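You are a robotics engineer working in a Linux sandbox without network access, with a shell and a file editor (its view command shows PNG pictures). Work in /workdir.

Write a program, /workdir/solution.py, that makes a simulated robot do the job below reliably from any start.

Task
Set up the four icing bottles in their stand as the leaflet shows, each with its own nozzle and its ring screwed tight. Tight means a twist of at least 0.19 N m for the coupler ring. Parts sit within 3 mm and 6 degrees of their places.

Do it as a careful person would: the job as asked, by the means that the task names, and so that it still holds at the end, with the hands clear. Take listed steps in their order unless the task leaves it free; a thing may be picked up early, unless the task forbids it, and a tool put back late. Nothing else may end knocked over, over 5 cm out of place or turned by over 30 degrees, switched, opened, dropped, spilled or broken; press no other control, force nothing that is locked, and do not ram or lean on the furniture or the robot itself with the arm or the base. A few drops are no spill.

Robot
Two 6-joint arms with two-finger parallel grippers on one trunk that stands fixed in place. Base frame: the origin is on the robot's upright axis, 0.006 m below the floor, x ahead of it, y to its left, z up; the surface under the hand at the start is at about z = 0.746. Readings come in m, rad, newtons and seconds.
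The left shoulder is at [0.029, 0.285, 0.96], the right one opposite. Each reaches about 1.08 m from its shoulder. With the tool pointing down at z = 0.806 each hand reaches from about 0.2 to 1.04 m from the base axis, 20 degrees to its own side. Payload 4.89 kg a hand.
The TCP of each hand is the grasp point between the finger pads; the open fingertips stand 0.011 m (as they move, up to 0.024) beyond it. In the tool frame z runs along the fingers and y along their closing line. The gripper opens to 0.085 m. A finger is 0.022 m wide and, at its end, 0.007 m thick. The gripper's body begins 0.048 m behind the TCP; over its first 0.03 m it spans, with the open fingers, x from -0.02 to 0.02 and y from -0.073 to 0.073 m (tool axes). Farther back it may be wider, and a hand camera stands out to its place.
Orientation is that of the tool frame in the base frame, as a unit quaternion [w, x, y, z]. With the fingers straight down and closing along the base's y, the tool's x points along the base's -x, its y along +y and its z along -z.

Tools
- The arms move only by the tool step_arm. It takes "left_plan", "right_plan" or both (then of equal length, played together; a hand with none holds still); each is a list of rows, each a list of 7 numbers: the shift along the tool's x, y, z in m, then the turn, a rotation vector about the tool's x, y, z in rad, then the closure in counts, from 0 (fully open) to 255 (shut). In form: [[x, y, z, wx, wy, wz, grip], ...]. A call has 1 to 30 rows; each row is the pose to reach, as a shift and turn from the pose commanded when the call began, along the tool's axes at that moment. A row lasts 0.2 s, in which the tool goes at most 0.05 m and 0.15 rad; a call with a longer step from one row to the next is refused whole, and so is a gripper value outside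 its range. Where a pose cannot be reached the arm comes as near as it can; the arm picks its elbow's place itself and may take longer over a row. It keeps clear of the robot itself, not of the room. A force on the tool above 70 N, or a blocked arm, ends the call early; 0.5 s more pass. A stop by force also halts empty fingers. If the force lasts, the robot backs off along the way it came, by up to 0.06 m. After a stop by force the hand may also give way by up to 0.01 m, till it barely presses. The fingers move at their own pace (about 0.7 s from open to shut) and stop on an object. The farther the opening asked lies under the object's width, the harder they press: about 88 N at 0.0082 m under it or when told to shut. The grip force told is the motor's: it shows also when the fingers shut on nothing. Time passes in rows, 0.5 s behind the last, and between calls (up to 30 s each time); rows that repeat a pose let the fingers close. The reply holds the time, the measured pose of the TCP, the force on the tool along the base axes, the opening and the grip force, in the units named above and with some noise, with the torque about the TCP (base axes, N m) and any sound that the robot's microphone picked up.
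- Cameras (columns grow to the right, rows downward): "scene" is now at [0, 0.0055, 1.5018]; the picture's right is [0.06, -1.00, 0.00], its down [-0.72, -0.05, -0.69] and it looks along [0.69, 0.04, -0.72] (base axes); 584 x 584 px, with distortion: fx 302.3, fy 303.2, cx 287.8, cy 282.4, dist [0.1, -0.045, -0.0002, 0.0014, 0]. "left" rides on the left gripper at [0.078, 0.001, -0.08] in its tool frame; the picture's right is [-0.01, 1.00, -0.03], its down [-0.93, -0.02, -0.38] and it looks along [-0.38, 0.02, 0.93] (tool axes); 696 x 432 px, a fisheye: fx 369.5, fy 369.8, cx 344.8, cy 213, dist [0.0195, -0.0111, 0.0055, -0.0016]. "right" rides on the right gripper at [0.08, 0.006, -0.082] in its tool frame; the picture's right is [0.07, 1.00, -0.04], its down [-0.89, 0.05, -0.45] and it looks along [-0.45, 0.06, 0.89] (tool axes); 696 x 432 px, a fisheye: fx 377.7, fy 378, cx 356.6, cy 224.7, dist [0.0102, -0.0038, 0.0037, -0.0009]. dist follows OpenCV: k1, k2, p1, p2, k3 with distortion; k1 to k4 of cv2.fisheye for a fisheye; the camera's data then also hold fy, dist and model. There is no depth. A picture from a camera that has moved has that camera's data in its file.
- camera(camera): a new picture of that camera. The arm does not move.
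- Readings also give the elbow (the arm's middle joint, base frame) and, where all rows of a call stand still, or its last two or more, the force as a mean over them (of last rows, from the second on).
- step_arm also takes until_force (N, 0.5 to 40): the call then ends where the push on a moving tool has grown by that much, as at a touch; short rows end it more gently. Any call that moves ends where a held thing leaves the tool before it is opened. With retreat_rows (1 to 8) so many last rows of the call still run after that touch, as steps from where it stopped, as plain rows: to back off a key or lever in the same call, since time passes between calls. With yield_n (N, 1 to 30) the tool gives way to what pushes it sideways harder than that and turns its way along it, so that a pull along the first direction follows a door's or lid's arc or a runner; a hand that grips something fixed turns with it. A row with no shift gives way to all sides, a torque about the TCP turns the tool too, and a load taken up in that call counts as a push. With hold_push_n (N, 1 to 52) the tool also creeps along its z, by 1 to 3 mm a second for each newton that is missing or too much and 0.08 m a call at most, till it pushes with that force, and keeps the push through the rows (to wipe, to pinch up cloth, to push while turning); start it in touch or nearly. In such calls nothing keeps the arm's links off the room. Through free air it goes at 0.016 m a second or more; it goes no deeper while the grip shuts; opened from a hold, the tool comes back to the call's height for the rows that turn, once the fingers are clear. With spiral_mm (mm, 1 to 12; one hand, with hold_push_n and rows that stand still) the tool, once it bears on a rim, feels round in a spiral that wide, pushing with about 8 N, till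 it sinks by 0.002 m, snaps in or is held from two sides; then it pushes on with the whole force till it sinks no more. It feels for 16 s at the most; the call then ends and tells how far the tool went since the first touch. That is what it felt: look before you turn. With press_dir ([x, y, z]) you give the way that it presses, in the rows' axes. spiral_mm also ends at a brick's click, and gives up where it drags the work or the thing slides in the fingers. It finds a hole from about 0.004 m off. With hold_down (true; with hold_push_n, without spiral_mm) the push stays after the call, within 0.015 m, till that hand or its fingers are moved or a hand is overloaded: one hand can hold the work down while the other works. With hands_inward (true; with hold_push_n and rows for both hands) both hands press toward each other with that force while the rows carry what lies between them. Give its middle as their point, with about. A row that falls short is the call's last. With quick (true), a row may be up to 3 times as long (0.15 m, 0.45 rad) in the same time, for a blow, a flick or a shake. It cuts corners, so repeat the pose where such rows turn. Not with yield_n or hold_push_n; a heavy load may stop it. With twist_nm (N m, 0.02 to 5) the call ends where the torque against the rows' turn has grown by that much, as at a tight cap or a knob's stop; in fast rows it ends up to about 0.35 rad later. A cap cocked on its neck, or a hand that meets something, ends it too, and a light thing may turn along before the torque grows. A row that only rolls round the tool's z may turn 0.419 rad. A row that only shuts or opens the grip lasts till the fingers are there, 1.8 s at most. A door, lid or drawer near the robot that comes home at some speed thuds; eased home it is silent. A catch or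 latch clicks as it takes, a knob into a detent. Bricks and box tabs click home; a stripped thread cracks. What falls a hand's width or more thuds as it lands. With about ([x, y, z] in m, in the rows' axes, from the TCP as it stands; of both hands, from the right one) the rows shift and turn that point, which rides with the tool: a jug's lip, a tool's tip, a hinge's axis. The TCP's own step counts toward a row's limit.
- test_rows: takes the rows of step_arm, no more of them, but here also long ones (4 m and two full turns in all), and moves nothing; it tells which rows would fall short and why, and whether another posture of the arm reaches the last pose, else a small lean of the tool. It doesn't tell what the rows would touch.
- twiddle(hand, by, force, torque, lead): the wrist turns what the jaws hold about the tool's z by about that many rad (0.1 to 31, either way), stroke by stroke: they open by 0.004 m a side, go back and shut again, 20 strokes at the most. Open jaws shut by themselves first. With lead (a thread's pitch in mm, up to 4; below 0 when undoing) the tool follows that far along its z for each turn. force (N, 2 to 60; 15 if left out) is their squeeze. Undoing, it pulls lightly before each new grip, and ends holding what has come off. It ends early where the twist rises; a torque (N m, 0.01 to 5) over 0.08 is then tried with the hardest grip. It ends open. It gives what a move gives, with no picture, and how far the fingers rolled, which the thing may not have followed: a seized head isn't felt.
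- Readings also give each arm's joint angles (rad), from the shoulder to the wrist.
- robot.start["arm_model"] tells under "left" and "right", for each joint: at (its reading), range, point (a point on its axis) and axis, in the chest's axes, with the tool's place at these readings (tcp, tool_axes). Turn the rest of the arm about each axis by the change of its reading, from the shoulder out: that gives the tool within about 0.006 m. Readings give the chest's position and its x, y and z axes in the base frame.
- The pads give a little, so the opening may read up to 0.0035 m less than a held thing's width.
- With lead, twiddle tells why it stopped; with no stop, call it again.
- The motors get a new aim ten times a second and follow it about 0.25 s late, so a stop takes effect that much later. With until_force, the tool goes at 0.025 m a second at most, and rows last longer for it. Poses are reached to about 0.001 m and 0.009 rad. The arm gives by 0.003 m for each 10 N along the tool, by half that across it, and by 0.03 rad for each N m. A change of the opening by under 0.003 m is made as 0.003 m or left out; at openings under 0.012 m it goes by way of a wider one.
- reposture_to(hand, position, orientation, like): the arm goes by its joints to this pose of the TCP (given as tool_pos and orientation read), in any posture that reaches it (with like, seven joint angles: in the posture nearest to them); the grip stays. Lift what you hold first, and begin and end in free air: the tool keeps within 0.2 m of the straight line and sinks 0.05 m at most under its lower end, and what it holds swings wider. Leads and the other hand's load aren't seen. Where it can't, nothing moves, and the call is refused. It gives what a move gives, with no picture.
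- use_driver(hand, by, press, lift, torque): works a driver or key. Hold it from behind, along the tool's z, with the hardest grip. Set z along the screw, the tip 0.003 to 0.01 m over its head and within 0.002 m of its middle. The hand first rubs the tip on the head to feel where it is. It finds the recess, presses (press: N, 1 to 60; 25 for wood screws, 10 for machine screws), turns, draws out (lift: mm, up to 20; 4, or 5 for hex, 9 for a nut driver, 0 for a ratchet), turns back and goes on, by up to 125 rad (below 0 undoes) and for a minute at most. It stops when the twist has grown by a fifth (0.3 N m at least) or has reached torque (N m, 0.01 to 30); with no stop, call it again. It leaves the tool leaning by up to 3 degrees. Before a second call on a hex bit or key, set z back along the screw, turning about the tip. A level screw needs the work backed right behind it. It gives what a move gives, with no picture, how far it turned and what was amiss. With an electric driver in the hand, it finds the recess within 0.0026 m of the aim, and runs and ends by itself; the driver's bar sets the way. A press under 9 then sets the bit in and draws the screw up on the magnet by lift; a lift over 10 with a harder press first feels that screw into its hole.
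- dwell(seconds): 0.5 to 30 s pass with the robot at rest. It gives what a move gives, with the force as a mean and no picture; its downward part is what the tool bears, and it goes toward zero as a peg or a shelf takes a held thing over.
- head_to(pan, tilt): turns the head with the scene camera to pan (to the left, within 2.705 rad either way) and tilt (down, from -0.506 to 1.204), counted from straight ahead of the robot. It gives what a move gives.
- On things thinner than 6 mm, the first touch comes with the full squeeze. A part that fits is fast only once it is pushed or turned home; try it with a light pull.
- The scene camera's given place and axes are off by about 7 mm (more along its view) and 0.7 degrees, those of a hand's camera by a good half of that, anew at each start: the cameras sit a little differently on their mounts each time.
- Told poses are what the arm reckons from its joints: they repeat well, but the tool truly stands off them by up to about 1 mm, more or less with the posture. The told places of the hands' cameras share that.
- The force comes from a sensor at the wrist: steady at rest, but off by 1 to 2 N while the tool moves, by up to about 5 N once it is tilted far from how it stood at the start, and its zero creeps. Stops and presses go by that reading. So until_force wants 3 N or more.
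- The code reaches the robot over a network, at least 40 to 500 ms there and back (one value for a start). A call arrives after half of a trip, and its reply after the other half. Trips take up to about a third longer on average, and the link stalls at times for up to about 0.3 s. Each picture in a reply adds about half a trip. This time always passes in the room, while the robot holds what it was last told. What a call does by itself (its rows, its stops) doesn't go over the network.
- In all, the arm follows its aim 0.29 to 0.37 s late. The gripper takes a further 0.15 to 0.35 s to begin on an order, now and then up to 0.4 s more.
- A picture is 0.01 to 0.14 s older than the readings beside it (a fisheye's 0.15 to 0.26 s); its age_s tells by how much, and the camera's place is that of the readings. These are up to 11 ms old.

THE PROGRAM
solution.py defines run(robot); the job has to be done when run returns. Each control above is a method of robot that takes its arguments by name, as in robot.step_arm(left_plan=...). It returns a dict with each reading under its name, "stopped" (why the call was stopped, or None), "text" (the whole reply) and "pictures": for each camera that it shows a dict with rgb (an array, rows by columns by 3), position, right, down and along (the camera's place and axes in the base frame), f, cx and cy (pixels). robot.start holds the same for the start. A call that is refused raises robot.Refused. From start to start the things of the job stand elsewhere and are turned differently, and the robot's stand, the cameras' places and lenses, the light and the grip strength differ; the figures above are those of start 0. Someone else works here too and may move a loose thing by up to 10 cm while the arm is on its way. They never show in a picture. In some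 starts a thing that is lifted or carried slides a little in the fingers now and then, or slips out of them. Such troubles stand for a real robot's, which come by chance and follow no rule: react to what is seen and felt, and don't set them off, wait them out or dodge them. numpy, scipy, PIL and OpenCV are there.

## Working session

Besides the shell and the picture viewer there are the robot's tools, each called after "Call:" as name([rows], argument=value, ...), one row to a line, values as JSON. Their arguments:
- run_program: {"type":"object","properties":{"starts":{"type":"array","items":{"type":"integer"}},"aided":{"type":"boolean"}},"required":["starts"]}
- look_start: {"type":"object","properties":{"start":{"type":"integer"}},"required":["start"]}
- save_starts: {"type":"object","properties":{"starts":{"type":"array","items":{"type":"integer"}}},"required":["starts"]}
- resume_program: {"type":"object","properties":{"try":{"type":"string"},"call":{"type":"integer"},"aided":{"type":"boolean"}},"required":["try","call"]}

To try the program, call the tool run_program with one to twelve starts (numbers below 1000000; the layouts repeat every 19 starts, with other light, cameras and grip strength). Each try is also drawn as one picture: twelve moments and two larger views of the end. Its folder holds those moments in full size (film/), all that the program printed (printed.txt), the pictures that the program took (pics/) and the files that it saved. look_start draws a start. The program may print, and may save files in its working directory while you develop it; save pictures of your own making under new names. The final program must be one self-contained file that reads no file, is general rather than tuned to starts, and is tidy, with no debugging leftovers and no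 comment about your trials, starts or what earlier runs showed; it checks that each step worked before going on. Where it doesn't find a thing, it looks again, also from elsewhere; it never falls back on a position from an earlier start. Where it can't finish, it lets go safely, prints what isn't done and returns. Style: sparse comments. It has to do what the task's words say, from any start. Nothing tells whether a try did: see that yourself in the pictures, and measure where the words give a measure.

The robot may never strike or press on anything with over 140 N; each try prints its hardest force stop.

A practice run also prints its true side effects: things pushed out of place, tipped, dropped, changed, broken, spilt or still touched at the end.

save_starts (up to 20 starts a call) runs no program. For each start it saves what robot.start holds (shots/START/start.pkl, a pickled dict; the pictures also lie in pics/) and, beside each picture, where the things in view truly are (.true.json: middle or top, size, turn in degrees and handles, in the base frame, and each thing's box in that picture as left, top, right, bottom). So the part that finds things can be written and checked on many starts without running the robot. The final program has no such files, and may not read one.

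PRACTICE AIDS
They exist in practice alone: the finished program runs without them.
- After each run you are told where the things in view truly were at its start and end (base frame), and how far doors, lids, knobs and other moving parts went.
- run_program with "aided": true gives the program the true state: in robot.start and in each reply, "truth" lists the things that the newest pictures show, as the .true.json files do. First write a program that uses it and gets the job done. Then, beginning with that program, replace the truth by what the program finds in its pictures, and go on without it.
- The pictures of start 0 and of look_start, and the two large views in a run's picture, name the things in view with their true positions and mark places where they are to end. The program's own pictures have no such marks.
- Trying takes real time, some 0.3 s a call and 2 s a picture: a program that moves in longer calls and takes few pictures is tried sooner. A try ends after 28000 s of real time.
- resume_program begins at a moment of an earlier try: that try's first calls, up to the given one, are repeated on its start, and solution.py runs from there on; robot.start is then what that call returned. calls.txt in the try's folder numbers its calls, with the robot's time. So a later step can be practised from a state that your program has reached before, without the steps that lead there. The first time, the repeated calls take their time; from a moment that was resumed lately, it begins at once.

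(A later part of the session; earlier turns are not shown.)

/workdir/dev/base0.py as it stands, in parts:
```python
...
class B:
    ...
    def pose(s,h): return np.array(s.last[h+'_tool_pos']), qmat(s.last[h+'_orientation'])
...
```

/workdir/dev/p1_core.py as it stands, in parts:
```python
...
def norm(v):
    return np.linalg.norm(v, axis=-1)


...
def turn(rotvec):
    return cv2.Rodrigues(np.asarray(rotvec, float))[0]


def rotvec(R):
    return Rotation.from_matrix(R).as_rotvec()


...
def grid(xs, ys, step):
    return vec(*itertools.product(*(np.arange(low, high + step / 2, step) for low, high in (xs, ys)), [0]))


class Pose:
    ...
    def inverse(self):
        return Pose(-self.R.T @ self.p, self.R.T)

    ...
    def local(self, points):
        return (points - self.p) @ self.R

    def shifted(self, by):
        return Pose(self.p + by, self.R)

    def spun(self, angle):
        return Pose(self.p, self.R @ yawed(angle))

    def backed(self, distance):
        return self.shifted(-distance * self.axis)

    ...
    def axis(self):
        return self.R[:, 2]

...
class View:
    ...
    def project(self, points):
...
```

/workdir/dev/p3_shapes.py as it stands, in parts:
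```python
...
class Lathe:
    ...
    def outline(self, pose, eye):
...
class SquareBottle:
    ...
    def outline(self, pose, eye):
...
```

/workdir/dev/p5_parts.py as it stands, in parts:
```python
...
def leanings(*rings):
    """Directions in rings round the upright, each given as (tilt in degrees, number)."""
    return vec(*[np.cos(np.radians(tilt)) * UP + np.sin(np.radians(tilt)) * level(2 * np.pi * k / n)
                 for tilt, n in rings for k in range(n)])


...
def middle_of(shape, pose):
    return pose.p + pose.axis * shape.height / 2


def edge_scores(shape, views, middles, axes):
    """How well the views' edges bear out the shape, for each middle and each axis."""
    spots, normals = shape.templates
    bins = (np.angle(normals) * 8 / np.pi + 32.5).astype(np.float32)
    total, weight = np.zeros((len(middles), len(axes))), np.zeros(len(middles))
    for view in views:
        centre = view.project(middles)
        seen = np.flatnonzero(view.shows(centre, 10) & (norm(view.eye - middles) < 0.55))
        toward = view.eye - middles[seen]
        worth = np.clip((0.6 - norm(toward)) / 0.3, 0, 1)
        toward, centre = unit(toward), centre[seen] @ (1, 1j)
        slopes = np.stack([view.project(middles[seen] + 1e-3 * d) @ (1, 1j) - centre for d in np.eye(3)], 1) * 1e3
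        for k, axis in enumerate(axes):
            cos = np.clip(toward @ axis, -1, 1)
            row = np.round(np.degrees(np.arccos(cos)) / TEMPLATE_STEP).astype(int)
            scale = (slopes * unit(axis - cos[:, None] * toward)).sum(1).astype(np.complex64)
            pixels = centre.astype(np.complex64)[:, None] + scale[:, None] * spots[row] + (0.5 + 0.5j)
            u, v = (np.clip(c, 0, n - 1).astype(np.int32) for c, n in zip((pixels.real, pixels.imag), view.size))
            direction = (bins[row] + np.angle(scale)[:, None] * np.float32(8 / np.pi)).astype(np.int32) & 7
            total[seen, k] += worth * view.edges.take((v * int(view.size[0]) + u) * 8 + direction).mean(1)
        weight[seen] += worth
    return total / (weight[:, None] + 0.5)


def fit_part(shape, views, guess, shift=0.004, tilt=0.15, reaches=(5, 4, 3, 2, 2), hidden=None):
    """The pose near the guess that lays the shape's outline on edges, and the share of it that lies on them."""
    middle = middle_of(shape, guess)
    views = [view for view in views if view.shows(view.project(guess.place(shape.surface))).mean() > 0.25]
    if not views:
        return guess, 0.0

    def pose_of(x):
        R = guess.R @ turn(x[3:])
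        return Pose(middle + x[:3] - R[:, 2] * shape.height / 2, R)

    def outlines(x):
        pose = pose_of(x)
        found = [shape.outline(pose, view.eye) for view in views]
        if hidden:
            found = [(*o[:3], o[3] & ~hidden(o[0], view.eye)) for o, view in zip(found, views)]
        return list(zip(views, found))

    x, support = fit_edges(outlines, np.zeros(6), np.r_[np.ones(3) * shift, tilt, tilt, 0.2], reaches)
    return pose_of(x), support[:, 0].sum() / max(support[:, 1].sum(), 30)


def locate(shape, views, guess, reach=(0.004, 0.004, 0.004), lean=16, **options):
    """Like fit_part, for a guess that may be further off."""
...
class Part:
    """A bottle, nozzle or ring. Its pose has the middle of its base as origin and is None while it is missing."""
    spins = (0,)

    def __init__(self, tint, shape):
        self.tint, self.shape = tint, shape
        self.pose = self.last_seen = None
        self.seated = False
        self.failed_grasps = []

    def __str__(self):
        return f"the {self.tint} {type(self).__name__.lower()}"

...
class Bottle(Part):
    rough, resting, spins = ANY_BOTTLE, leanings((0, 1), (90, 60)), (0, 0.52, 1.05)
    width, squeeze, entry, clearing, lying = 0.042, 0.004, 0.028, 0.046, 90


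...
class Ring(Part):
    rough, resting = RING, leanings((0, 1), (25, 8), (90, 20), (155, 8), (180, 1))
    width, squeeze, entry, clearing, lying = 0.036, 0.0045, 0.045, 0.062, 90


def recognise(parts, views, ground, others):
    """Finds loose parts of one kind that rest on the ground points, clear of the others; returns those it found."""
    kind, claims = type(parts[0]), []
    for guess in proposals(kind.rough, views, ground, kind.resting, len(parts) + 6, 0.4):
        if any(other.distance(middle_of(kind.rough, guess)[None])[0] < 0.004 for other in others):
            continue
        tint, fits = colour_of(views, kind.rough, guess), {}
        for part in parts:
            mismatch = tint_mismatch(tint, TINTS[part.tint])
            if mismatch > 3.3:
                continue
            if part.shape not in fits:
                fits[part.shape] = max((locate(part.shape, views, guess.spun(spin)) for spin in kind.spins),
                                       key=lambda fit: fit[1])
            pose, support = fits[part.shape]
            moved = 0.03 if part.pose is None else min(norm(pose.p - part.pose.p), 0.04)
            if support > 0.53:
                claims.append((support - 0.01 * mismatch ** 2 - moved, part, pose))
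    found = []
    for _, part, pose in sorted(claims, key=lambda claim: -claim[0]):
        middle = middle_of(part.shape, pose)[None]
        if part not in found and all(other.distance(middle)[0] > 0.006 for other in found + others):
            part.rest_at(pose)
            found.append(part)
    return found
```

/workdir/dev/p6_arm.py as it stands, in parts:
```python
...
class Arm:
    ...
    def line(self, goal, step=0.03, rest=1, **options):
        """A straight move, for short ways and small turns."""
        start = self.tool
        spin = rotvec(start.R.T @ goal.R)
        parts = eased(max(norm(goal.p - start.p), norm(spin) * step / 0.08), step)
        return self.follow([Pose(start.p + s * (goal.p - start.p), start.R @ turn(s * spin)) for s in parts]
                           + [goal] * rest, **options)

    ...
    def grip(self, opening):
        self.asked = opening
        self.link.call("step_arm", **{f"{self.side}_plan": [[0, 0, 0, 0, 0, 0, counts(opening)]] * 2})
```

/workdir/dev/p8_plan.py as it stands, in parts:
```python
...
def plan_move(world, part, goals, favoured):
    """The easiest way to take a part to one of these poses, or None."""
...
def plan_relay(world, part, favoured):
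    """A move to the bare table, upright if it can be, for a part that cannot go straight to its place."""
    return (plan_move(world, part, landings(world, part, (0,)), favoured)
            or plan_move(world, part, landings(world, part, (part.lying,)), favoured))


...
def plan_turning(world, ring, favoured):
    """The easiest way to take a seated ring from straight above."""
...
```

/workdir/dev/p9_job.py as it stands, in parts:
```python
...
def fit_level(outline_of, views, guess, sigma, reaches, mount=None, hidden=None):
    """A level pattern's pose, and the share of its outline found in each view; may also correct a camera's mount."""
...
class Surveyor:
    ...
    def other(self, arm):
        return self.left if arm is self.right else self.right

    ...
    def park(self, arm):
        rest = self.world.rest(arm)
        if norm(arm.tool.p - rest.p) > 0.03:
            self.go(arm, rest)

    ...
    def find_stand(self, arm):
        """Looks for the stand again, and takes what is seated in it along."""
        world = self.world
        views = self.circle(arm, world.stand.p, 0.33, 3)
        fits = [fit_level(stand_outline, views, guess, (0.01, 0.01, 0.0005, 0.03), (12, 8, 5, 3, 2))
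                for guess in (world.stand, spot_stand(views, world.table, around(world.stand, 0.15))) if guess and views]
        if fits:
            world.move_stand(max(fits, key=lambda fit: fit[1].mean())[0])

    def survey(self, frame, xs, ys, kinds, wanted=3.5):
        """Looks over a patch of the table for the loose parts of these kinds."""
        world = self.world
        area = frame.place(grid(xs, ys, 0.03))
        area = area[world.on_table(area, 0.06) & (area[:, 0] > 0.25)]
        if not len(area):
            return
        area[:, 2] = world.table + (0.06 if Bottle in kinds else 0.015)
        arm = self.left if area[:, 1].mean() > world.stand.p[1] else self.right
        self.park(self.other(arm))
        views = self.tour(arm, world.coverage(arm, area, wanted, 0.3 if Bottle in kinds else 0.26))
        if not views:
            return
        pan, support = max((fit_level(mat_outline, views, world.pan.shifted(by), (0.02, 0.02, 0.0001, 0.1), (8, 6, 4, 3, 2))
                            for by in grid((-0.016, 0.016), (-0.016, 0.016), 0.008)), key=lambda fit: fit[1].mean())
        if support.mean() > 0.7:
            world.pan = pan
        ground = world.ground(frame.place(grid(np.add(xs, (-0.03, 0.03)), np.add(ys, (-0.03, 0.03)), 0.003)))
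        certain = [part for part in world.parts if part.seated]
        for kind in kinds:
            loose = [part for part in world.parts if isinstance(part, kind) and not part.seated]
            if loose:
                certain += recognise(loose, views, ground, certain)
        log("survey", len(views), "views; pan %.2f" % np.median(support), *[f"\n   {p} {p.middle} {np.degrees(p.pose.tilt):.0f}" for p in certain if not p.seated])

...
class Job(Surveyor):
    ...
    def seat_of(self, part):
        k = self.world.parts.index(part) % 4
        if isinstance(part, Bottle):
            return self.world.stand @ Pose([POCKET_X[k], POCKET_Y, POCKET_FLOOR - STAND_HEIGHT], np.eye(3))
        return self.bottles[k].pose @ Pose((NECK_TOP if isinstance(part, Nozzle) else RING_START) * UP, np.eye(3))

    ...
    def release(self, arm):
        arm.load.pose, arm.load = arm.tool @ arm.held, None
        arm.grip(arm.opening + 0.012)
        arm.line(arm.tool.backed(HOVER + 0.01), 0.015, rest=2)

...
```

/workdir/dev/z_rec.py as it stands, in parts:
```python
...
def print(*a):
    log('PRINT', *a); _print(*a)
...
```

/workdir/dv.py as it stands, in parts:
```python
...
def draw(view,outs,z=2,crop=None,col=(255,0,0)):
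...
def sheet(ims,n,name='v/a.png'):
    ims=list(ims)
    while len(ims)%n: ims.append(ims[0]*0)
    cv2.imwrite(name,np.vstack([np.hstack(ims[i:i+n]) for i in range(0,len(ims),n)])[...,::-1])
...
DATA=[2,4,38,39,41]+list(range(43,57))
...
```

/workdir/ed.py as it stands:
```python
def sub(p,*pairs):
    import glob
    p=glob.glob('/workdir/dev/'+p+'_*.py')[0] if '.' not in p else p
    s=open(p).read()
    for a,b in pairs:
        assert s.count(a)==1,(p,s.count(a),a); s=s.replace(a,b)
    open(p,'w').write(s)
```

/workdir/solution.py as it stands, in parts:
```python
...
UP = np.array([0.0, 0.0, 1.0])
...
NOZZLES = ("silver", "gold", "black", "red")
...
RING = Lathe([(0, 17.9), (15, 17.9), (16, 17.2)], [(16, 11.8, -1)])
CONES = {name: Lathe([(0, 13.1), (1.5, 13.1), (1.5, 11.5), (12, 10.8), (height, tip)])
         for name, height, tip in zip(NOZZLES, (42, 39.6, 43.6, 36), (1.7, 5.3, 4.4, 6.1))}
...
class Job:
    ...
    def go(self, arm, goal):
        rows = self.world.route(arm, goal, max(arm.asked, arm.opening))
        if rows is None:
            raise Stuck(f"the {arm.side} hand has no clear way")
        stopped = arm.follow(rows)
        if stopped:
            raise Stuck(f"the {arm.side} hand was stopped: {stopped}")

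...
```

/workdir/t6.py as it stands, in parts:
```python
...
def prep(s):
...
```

View /workdir/v/a.png

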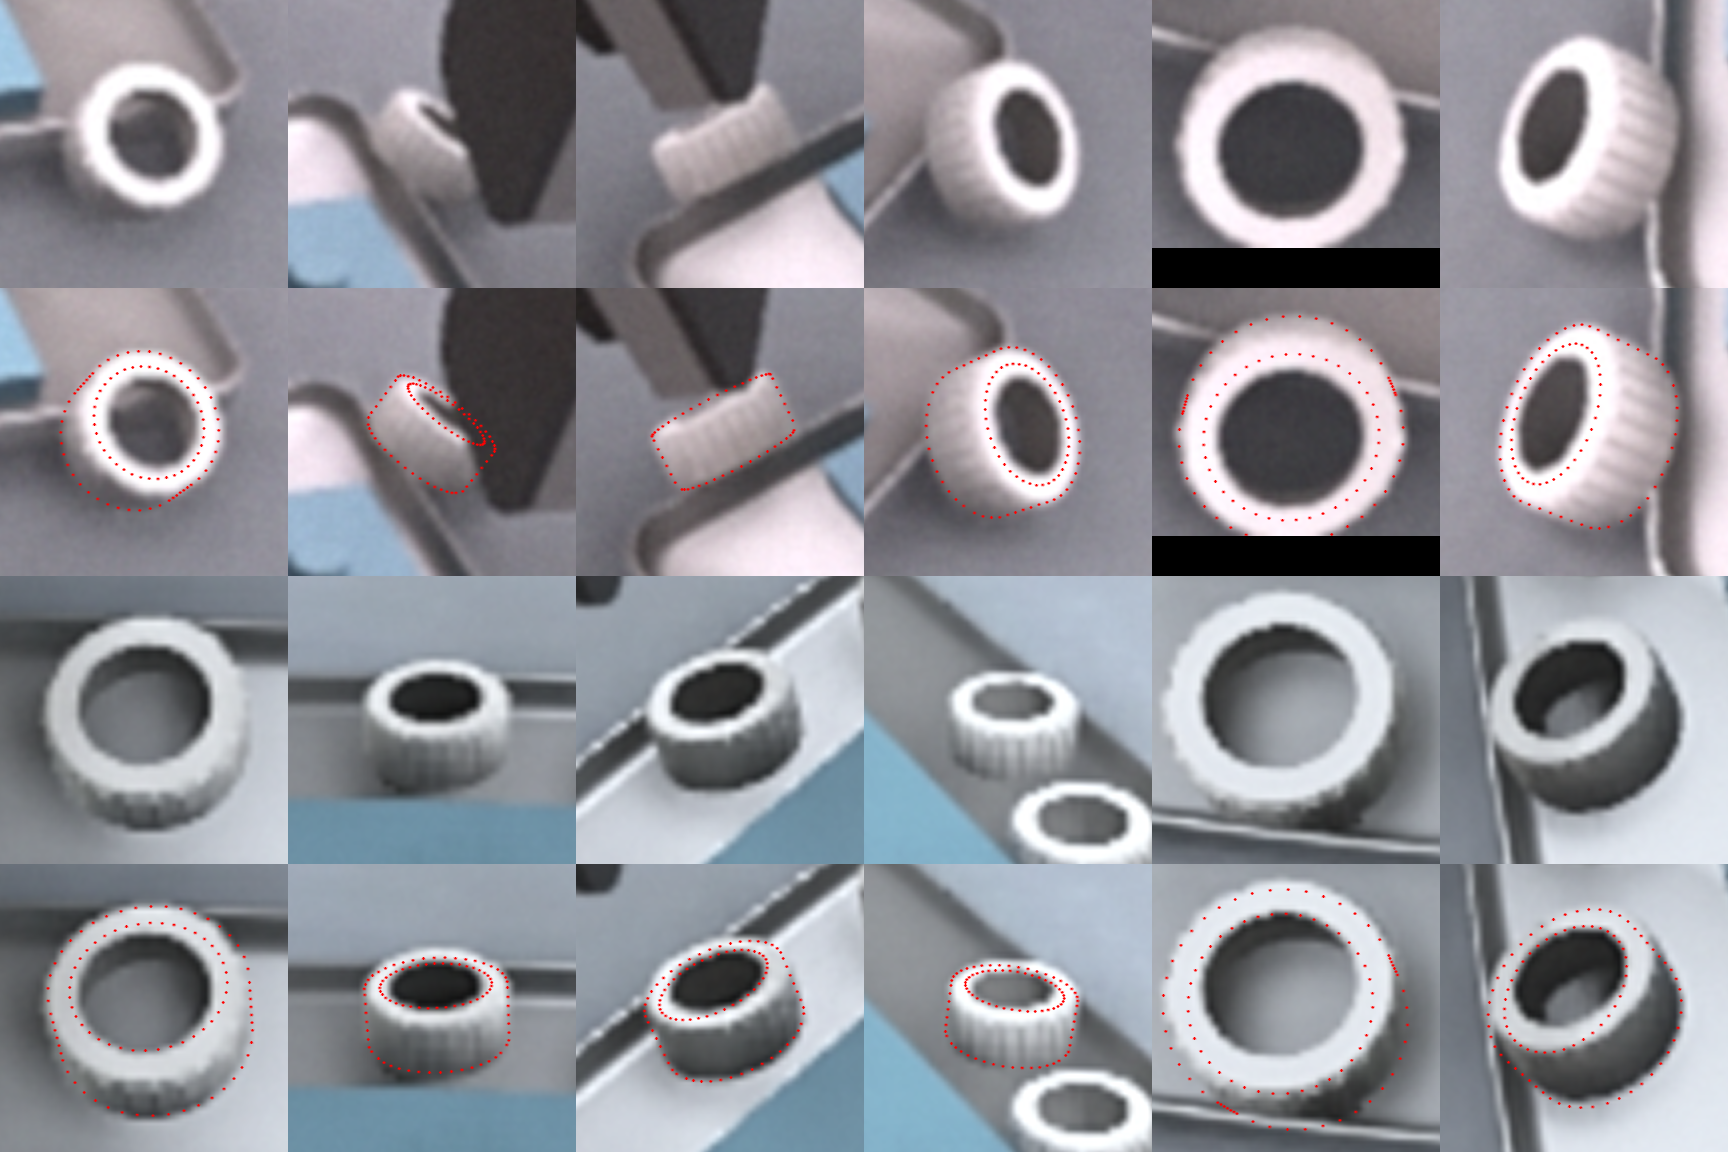

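```bash
cd /workdir && python3 - <<'E'
from ed import sub
sub('p5',("""    spins = (0,)

""","""    lookalikes = [(0, 0, 0)]

"""),
("""    rough, resting, spins = ANY_BOTTLE, leanings((0, 1), (90, 60)), (0, 0.52, 1.05)
""","""    rough, resting, lookalikes = ANY_BOTTLE, leanings((0, 1), (90, 60)), np.outer((0, 0.52, 1.05), UP)
"""),
("""    rough, resting = RING, leanings((0, 1), (25, 8), (90, 20), (155, 8), (180, 1))
""","""    rough, resting, lookalikes = RING, leanings((0, 1), (25, 8), (90, 20), (180, 1)), [(0, 0, 0), (np.pi, 0, 0)]
"""),
("""                fits[part.shape] = max((locate(part.shape, views, guess.spun(spin)) for spin in kind.spins),
                                       key=lambda fit: fit[1])
""","""                fits[part.shape] = best_fit(locate(part.shape, views, turned_in_place(kind.rough, guess, turn(by)))
                                            for by in kind.lookalikes)
"""),
("""def edge_scores(""","""def turned_in_place(shape, pose, R):
    return Pose(middle_of(shape, pose), pose.R @ R).backed(shape.height / 2)


def best_fit(fits):
    return max(fits, key=lambda fit: np.mean(fit[1]))


def edge_scores("""),
("""        R = guess.R @ turn(x[3:])
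        return Pose(middle + x[:3] - R[:, 2] * shape.height / 2, R)
""","""        return turned_in_place(shape, guess, turn(x[3:])).shifted(x[:3])
"""),
("""    middle = middle_of(shape, guess)
    views = [view""","""    views = [view"""))
sub('p9',("""        pan, support = max((fit_level(mat_outline, views, world.pan.shifted(by), (0.02, 0.02, 0.0001, 0.1), (8, 6, 4, 3, 2))
                            for by in grid((-0.016, 0.016), (-0.016, 0.016), 0.008)), key=lambda fit: fit[1].mean())
""","""        pan, support = best_fit(fit_level(mat_outline, views, world.pan.shifted(by), (0.02, 0.02, 0.0001, 0.1), (8, 6, 4, 3, 2))
                                for by in grid((-0.016, 0.016), (-0.016, 0.016), 0.008))
"""),("max(fits, key=lambda fit: fit[1].mean())[0]","best_fit(fits)[0]"))
E
cat > fake.py <<'E'
# kinematic stand-in for the robot, to test planning without the simulator
from dv import *
import time,sys
class Fake:
    class Refused(Exception): pass
    def __init__(s,start):
        s.start=start; s.st=dict(s.start); s.rows=0
    def step_arm(s,**kw):
        for h in ('left','right'):
            if h+'_plan' in kw:
                rows=np.array(kw[h+'_plan']); s.rows+=len(rows)+3
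                prev=np.zeros(7)
                for r in rows:
                    assert norm(r[:3]-prev[:3])<=0.05 and norm(rotvec(turn(prev[3:6]).T@turn(r[3:6])))<=0.15,(r,prev)
                    prev=r
                P=Pose(s.st[h+'_tool_pos'],Rotation.from_quat(np.roll(s.st[h+'_orientation'],-1)).as_matrix())@Pose(r[:3],turn(r[3:6]))
                s.st[h+'_tool_pos']=P.p; s.st[h+'_orientation']=np.roll(Rotation.from_matrix(P.R).as_quat(),1)
                s.st[h+'_grip_width']=np.interp(-r[6],-np.array((255, 230, 200, 160, 120, 80, 40, 0)),(0, 0.0083, 0.0182, 0.0323, 0.0452, 0.0584, 0.0723, 0.085))
        return dict(s.st,stopped=None)
    def camera(s,camera): return dict(pictures=s.start['pictures'])
def make(n):
    W=pickle.load(open(f'v/world{n}.pkl','rb'))
    f=Fake(W['start']); j=Job(f); w=j.world
    for k,v in W['w'].items(): setattr(w,k,Pose(*v))
    w.table=w.stand.p[2]-.04; w.unknown_below=0.; w.doubt=.02
    for a in j.arms: a.mount[:]=W['mounts'][a.side]; a.check_load=lambda:None
    for p,q in zip(w.parts,W['parts']):
        p.pose=Pose(*q)
        if p.pose.tilt>2.4: p.pose=turned_in_place(p.shape,p.pose,turn([np.pi,0,0]))
    return f,j,w
def beta(plan): return np.degrees(np.arctan2(-plan.grasp.axis[0], -plan.grasp.axis[2]))
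if __name__=='__main__':
  for n in (DATA[int(sys.argv[1])::2] if len(sys.argv)==2 else map(int,sys.argv[2:])):
    f,j,w=make(n); out=f'{n} (L{n%19}):'; t0=time.time(); tp=0
    for part in w.parts:
      try:
        for hop in range(3):
            seat=j.seat_of(part); step = 90 if isinstance(part, Bottle) else 15
            t1=time.time()
            plan = plan_move(w, part, [seat.spun(a) for a in np.radians(np.arange(0, 360, step))], j.busy)
            direct=plan is not None
            plan=plan or plan_relay(w,part,j.busy); tp+=time.time()-t1
            if plan is None: out+=f' {part.tint}:NONE'; break
            out+=' %s%s[t%.0f b%.0f c%.1f%s]'%(plan.arm.side[0],'' if direct else 'RELAY',np.degrees(part.pose.tilt),beta(plan),plan.cost,'' if plan.width==part.width else ' LEN')
            arm=j.busy=plan.arm; j.park(j.other(arm)); part.pose=part.pose.spun(plan.spin); arm.asked=plan.opening
            tool=part.pose@plan.grasp
            j.go(arm,tool.backed(HOVER)); arm.line(tool); arm.grip(plan.width); arm.load,arm.held=part,plan.grasp.inverse()
            arm.line(tool.shifted(.03*UP))
            above = plan.goal.shifted(part.clearing * UP) @ arm.held.inverse()
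            j.go(arm,above); arm.line(plan.goal@plan.grasp); j.release(arm)
            if direct: part.seated=True; break
        if isinstance(part,Ring):
            plan=plan_turning(w,part,j.busy)
            out+='T:NONE' if plan is None else 'T%s%.1f'%(plan.arm.side[0],plan.cost)
            if plan:
                arm=j.busy=plan.arm; j.park(j.other(arm)); arm.asked=plan.opening
                j.go(arm,(part.pose.spun(plan.spin) @ plan.grasp).backed(HOVER + 0.01))
      except Stuck as e: out+=f' STUCK({e})'; part.pose=j.seat_of(part); j.left.load=j.right.load=None
    print(out,'motion %.0fs cpu %.0f plan %.0f'%(f.rows*.2,time.time()-t0,tp),flush=True)
E
export OMP_NUM_THREADS=1; timeout 500 python3 fake.py x 2 38
```

```text
2 (L2): l[t0 b-0 c0.6] l[t0 b-0 c0.7] l[t0 b15 c1.2] l[t0 b-0 c0.7] rRELAY[t108 b-90 c6.6] rRELAY[t102 b-90 c3.7] rRELAY[t102 b-90 c3.7] r[t86 b-75 c5.1] r[t87 b-75 c5.1] r[t0 b-15 c3.6] r[t0 b-0 c2.5]Tr1.0 r[t0 b-0 c2.7]Tr1.2 r[t33 b30 c2.9]Tr1.3 r[t0 b-0 c2.7]Tr1.2 motion 271s cpu 49 plan 43
38 (L0): l[t0 b-0 c0.8] l[t0 b-15 c0.9] l[t0 b-15 c1.1] l[t0 b-0 c0.7] l[t0 b15 c3.6] l[t0 b-0 c3.3] l[t0 b-15 c3.3] r[t0 b15 c5.1] r[t0 b-0 c2.7]Tr1.2 r[t0 b-0 c2.9]Tr1.2 r[t0 b-0 c2.9]Tr1.2 r[t0 b-15 c3.0]Tr1.3 motion 220s cpu 55 plan 51
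```

```bash
cd /workdir && export OMP_NUM_THREADS=1; (timeout 570 python3 fake.py 0 > v/f0.txt 2>&1 & timeout 570 python3 fake.py 1 > v/f1.txt 2>&1; wait); cat v/f0.txt v/f1.txt | sed 's/b-0 /b0 /g; s/t0 //g'
```

```text
2 (L2): l[b0 c0.6] l[b0 c0.7] l[b15 c1.2] l[b0 c0.7] rRELAY[t108 b-90 c6.6] rRELAY[t102 b-90 c3.7] rRELAY[t102 b-90 c3.7] r[t86 b-75 c5.1] r[t87 b-75 c5.1] r[b-15 c3.6] r[b0 c2.5]Tr1.0 r[b0 c2.7]Tr1.2 r[t33 b30 c2.9]Tr1.3 r[b0 c2.7]Tr1.2 motion 271s cpu 53 plan 46
38 (L0): l[b0 c0.8] l[b-15 c0.9] l[b-15 c1.1] l[b0 c0.7] l[b15 c3.6] l[b0 c3.3] l[b-15 c3.3] r[b15 c5.1] r[b0 c2.7]Tr1.2 r[b0 c2.9]Tr1.2 r[b0 c2.9]Tr1.2 r[b-15 c3.0]Tr1.3 motion 220s cpu 65 plan 59
41 (L3): l[b-15 c1.3] l[b-15 c1.2] l[b0 c0.7] l[b0 c0.8] l[b15 c3.7] rRELAY[t102 b-90 c8.0] rRELAY[t102 b-90 c3.5] rRELAY[t102 b-90 c3.5] rRELAY[t103 b-90 c4.0] rRELAY[t102 b-90 c3.5] rRELAY[t102 b-90 c3.5] rRELAY[t99 b-90 c3.6] rRELAY[t102 b-90 c3.4] rRELAY[t102 b-90 c3.4] r[b0 c2.7]Tr1.2 r[b0 c2.5]Tr1.0 r[b0 c2.6]Tr1.0 r[b0 c3.8]Tr1.0 motion 291s cpu 81 plan 76
44 (L6): l[b-15 c0.8] l[b0 c1.0] l[b0 c0.8] l[b0 c0.7] r[b0 c4.8] r[b0 c3.3] r[b-15 c3.8] r[b0 c3.2] r[b0 c2.8]Tr1.2 r[t17 b15 c3.8]Tr1.3 r[b0 c2.7]Tr1.2 r[b0 c2.7]Tr1.2 motion 225s cpu 49 plan 44
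46 (L8): l[b0 c0.6] l[b0 c0.8] l[b15 c0.9] l[b15 c0.9] l[b-15 c3.4] r[t85 b-75 c6.6] r[b0 c3.3] r[b0 c3.3] r[b0 c2.7]Tr1.2 r[b0 c2.8]Tr1.2 r[b0 c2.8]Tr1.2 r[b0 c2.8]Tr1.2 motion 235s cpu 54 plan 48
48 (L10): l[b0 c1.7] l[b15 c1.0] l[b15 c0.9] l[b0 c0.7] l[b-30 c4.0] l[b-30 c4.2] r[t86 b-75 c6.8] r[b-15 c3.5] r[b0 c2.9]Tr1.2 r[b0 c2.8]Tr1.2 r[b0 c2.7]Tr1.2 r[b-15 c3.1]Tl2.2 motion 236s cpu 41 plan 36
50 (L12): l[b0 c0.7] l[b15 c1.0] l[b0 c0.7] l[b0 c0.8] r[b30 c7.5] r[b0 c3.2] r[b0 c3.3] r[b0 c3.3] r[b0 c2.9]Tr1.2 r[b15 c3.0]Tr1.3 r[b0 c2.9]Tr1.2 r[t10 b45 c5.2]Tr1.4 motion 228s cpu 45 plan 41
52 (L14): l[b0 c0.8] l[b0 c0.9] l[b15 c1.3] l[b0 c0.7] l[b-30 c3.9] rRELAY[t102 b-90 c5.2] rRELAY[t102 b-90 c3.5] rRELAY[t102 b-90 c3.5] r[b0 c3.3] r[b15 c3.5] r[b0 c2.7]Tr1.2 r[b0 c2.8]Tr1.0 r[b0 c2.8]Tr1.2 r[b-15 c2.9]Tr1.3 motion 244s cpu 53 plan 48
54 (L16): l[b0 c0.6] l[b15 c1.4] l[b0 c0.8] l[b15 c1.4] r[b0 c4.9] r[b0 c3.4] r[b0 c3.4] r[b15 c3.4] r[b0 c2.2]Tr1.2 r[b-15 c2.7]Tr1.3 r[t27 b15 c2.7]Tr1.3 r[b0 c2.8]Tr1.2 motion 235s cpu 50 plan 45
56 (L18): l[b0 c1.0] l[b0 c0.6] l[b-15 c1.0] l[b0 c0.8] rRELAY[t107 b-90 c6.2] rRELAY[t102 b-90 c3.7] rRELAY[t102 b-90 c3.7] r[b0 c3.3] r[b0 c3.4] r[b-30 c5.6] r[b0 c2.5]Tr1.0 r[b0 c2.7]Tr1.2 r[t29 b30 c2.8]Tr1.3 r[b0 c2.8]Tr1.2 motion 243s cpu 63 plan 58
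4 (L4): l[b0 c0.7] l[b0 c0.7] l[b0 c0.8] l[b15 c1.5] rRELAY[t91 b-90 c5.1] rRELAY[t102 b-90 c3.7] rRELAY[t102 b-90 c3.7] r[b-15 c3.3] r[b-15 c2.6] r[b-15 c3.4] r[b0 c2.5]Tr1.0 r[b0 c2.7]Tr1.2 r[t27 b15 c2.4]Tl2.3 l[b0 c2.7]Tl1.2 motion 256s cpu 57 plan 52
39 (L1): l[b0 c1.2] l[b0 c0.7] l[b0 c0.7] l[b0 c0.7] r[b-15 c4.8] gold:NONE r[b0 c3.3] r[b-15 c3.4] r[t26 b-15 c2.7]Tr1.2 r[b0 c2.5]Tr1.0 r[b0 c2.7]Tr1.2 r[b0 c2.7]Tr1.2 motion 202s cpu 48 plan 43
43 (L5): l[b-15 c1.3] l[b0 c1.1] l[b0 c0.8] l[b0 c0.7] l[b0 c3.3] l[b0 c3.3] l[b0 c3.3] l[b0 c3.3] l[b0 c2.8]Tl1.2 l[b0 c2.7]Tl1.2 l[t17 b0 c2.9]Tl1.2 l[b0 c2.7]Tl1.2 motion 223s cpu 69 plan 62
45 (L7): l[b0 c0.7] l[b0 c0.9] l[b0 c0.7] l[b0 c0.7] l[b0 c3.2] l[b-30 c4.2] lRELAY[t103 b-90 c3.8] lRELAY[t102 b-90 c3.5] lRELAY[t102 b-90 c3.5] l[b-30 c4.1] l[b0 c2.7]Tl1.2 l[b0 c2.8]Tl1.2 l[b0 c2.6]Tl1.0 l[t30 b-30 c3.1]Tl1.3 motion 246s cpu 69 plan 63
47 (L9): l[b-15 c1.0] l[b-15 c1.3] l[b15 c1.1] l[b0 c0.7] r[b15 c5.4] r[b0 c3.3] black:NONE rRELAY[t100 b-90 c3.8] rRELAY[t102 b-90 c3.4] rRELAY[t102 b-90 c3.4] r[b0 c2.7]Tr1.2 r[b0 c2.7]Tr1.2 r[b15 c4.7]Tr1.1 r[b0 c2.7]Tr1.0 motion 241s cpu 50 plan 44
49 (L11): l[b0 c0.7] l[b0 c1.0] l[b0 c0.8] l[b0 c0.8] l[b-30 c4.2] l[b15 c3.4] rRELAY[t103 b-90 c6.3] rRELAY[t102 b-90 c3.5] rRELAY[t102 b-90 c3.5] rRELAY[t101 b-90 c3.6] rRELAY[t102 b-90 c3.4] rRELAY[t102 b-90 c3.4] r[b0 c2.8]Tr1.2 r[b0 c2.8]Tr1.2 r[b0 c2.7]Tr1.0 r[t22 b-15 c2.3]Tr1.1 motion 267s cpu 68 plan 63
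51 (L13): l[b0 c0.9] l[b15 c1.1] l[b0 c0.9] l[b0 c0.7] rRELAY[t107 b-90 c5.7] rRELAY[t102 b-90 c3.7] rRELAY[t102 b-90 c3.7] r[b0 c3.3] r[b0 c3.3] red:NONE r[b0 c2.7]Tr1.0 r[b0 c2.8]Tr1.2 r[b0 c2.9]Tr1.2 r[b0 c2.6]Tr1.0 motion 227s cpu 49 plan 44
53 (L15): l[b15 c0.9] l[b0 c0.7] l[b0 c1.1] l[b0 c0.7] r[b-30 c5.9] r[b-30 c4.5] rRELAY[t103 b-90 c3.9] rRELAY[t102 b-90 c3.5] rRELAY[t102 b-90 c3.5] r[b-30 c6.1] r[b-15 c2.1]Tl2.2 l[b0 c2.9]Tl1.2 l[b-15 c2.6]Tl1.1 l[b-15 c3.0]Tl1.3 motion 252s cpu 45 plan 40
55 (L17): l[b15 c0.8] l[b0 c0.8] l[b0 c0.7] l[b15 c0.9] l[b-30 c4.2] rRELAY[t103 b-90 c5.2] rRELAY[t102 b-90 c3.5] rRELAY[t102 b-90 c3.5] r[b-15 c4.0] r[b0 c3.2] r[b0 c2.8]Tr1.2 r[t19 b15 c2.3]Tr1.1 r[b0 c2.7]Tr1.2 r[t30 b15 c2.7]Tr1.3 motion 247s cpu 62 plan 57
```

```bash
cd /workdir && cat > t7.py <<'E'
from t6 import *
ims=[]
for s,k in ((39,5),(47,6),(51,7),(41,5)):
    R,T,K,V,VB,w=prep(s)
    W=pickle.load(open(f'v/world{s}.pkl','rb'))
    P=Pose(*W['parts'][k]); sh=CONES[NOZZLES[k-4]]; c=middle_of(sh,P)
    print(s,P.p,P.p[2]-w.table,P.axis,w.pan.local(P.p),w.leaflet.local(P.p))
    vs=sorted(V,key=lambda v:norm(v.project(np.array(c))-v.c))[:4]
    ims+=[draw(v,[sh.outline(P,v.eye)],2,(c,75)) for v in vs]
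sheet(ims,4)
E
python3 t7.py
```

```text
39 [ 0.961  -0.0232  0.7466] 0.004109658267282268 [ 0. -0.  1.] [-0.0934  0.1419 -0.0097] [-0.0296 -0.2702  0.004 ]
47 [ 0.771  -0.4351  0.7598] 0.016417689314671913 [-0.9673  0.1392 -0.2119] [0.0173 0.1432 0.0028] [-0.0399 -0.3243  0.0163]
51 [ 0.806  -0.1829  0.7583] 0.01741248266116835 [ 0.9824  0.0542 -0.1789] [-0.1004  0.1074  0.0036] [-0.0973 -0.1786  0.0175]
41 [ 0.8191 -0.3011  0.765 ] 0.016774516111674243 [-0.9503  0.2271 -0.2129] [0.0234 0.1382 0.0031] [-0.0618 -0.2985  0.0165]
```

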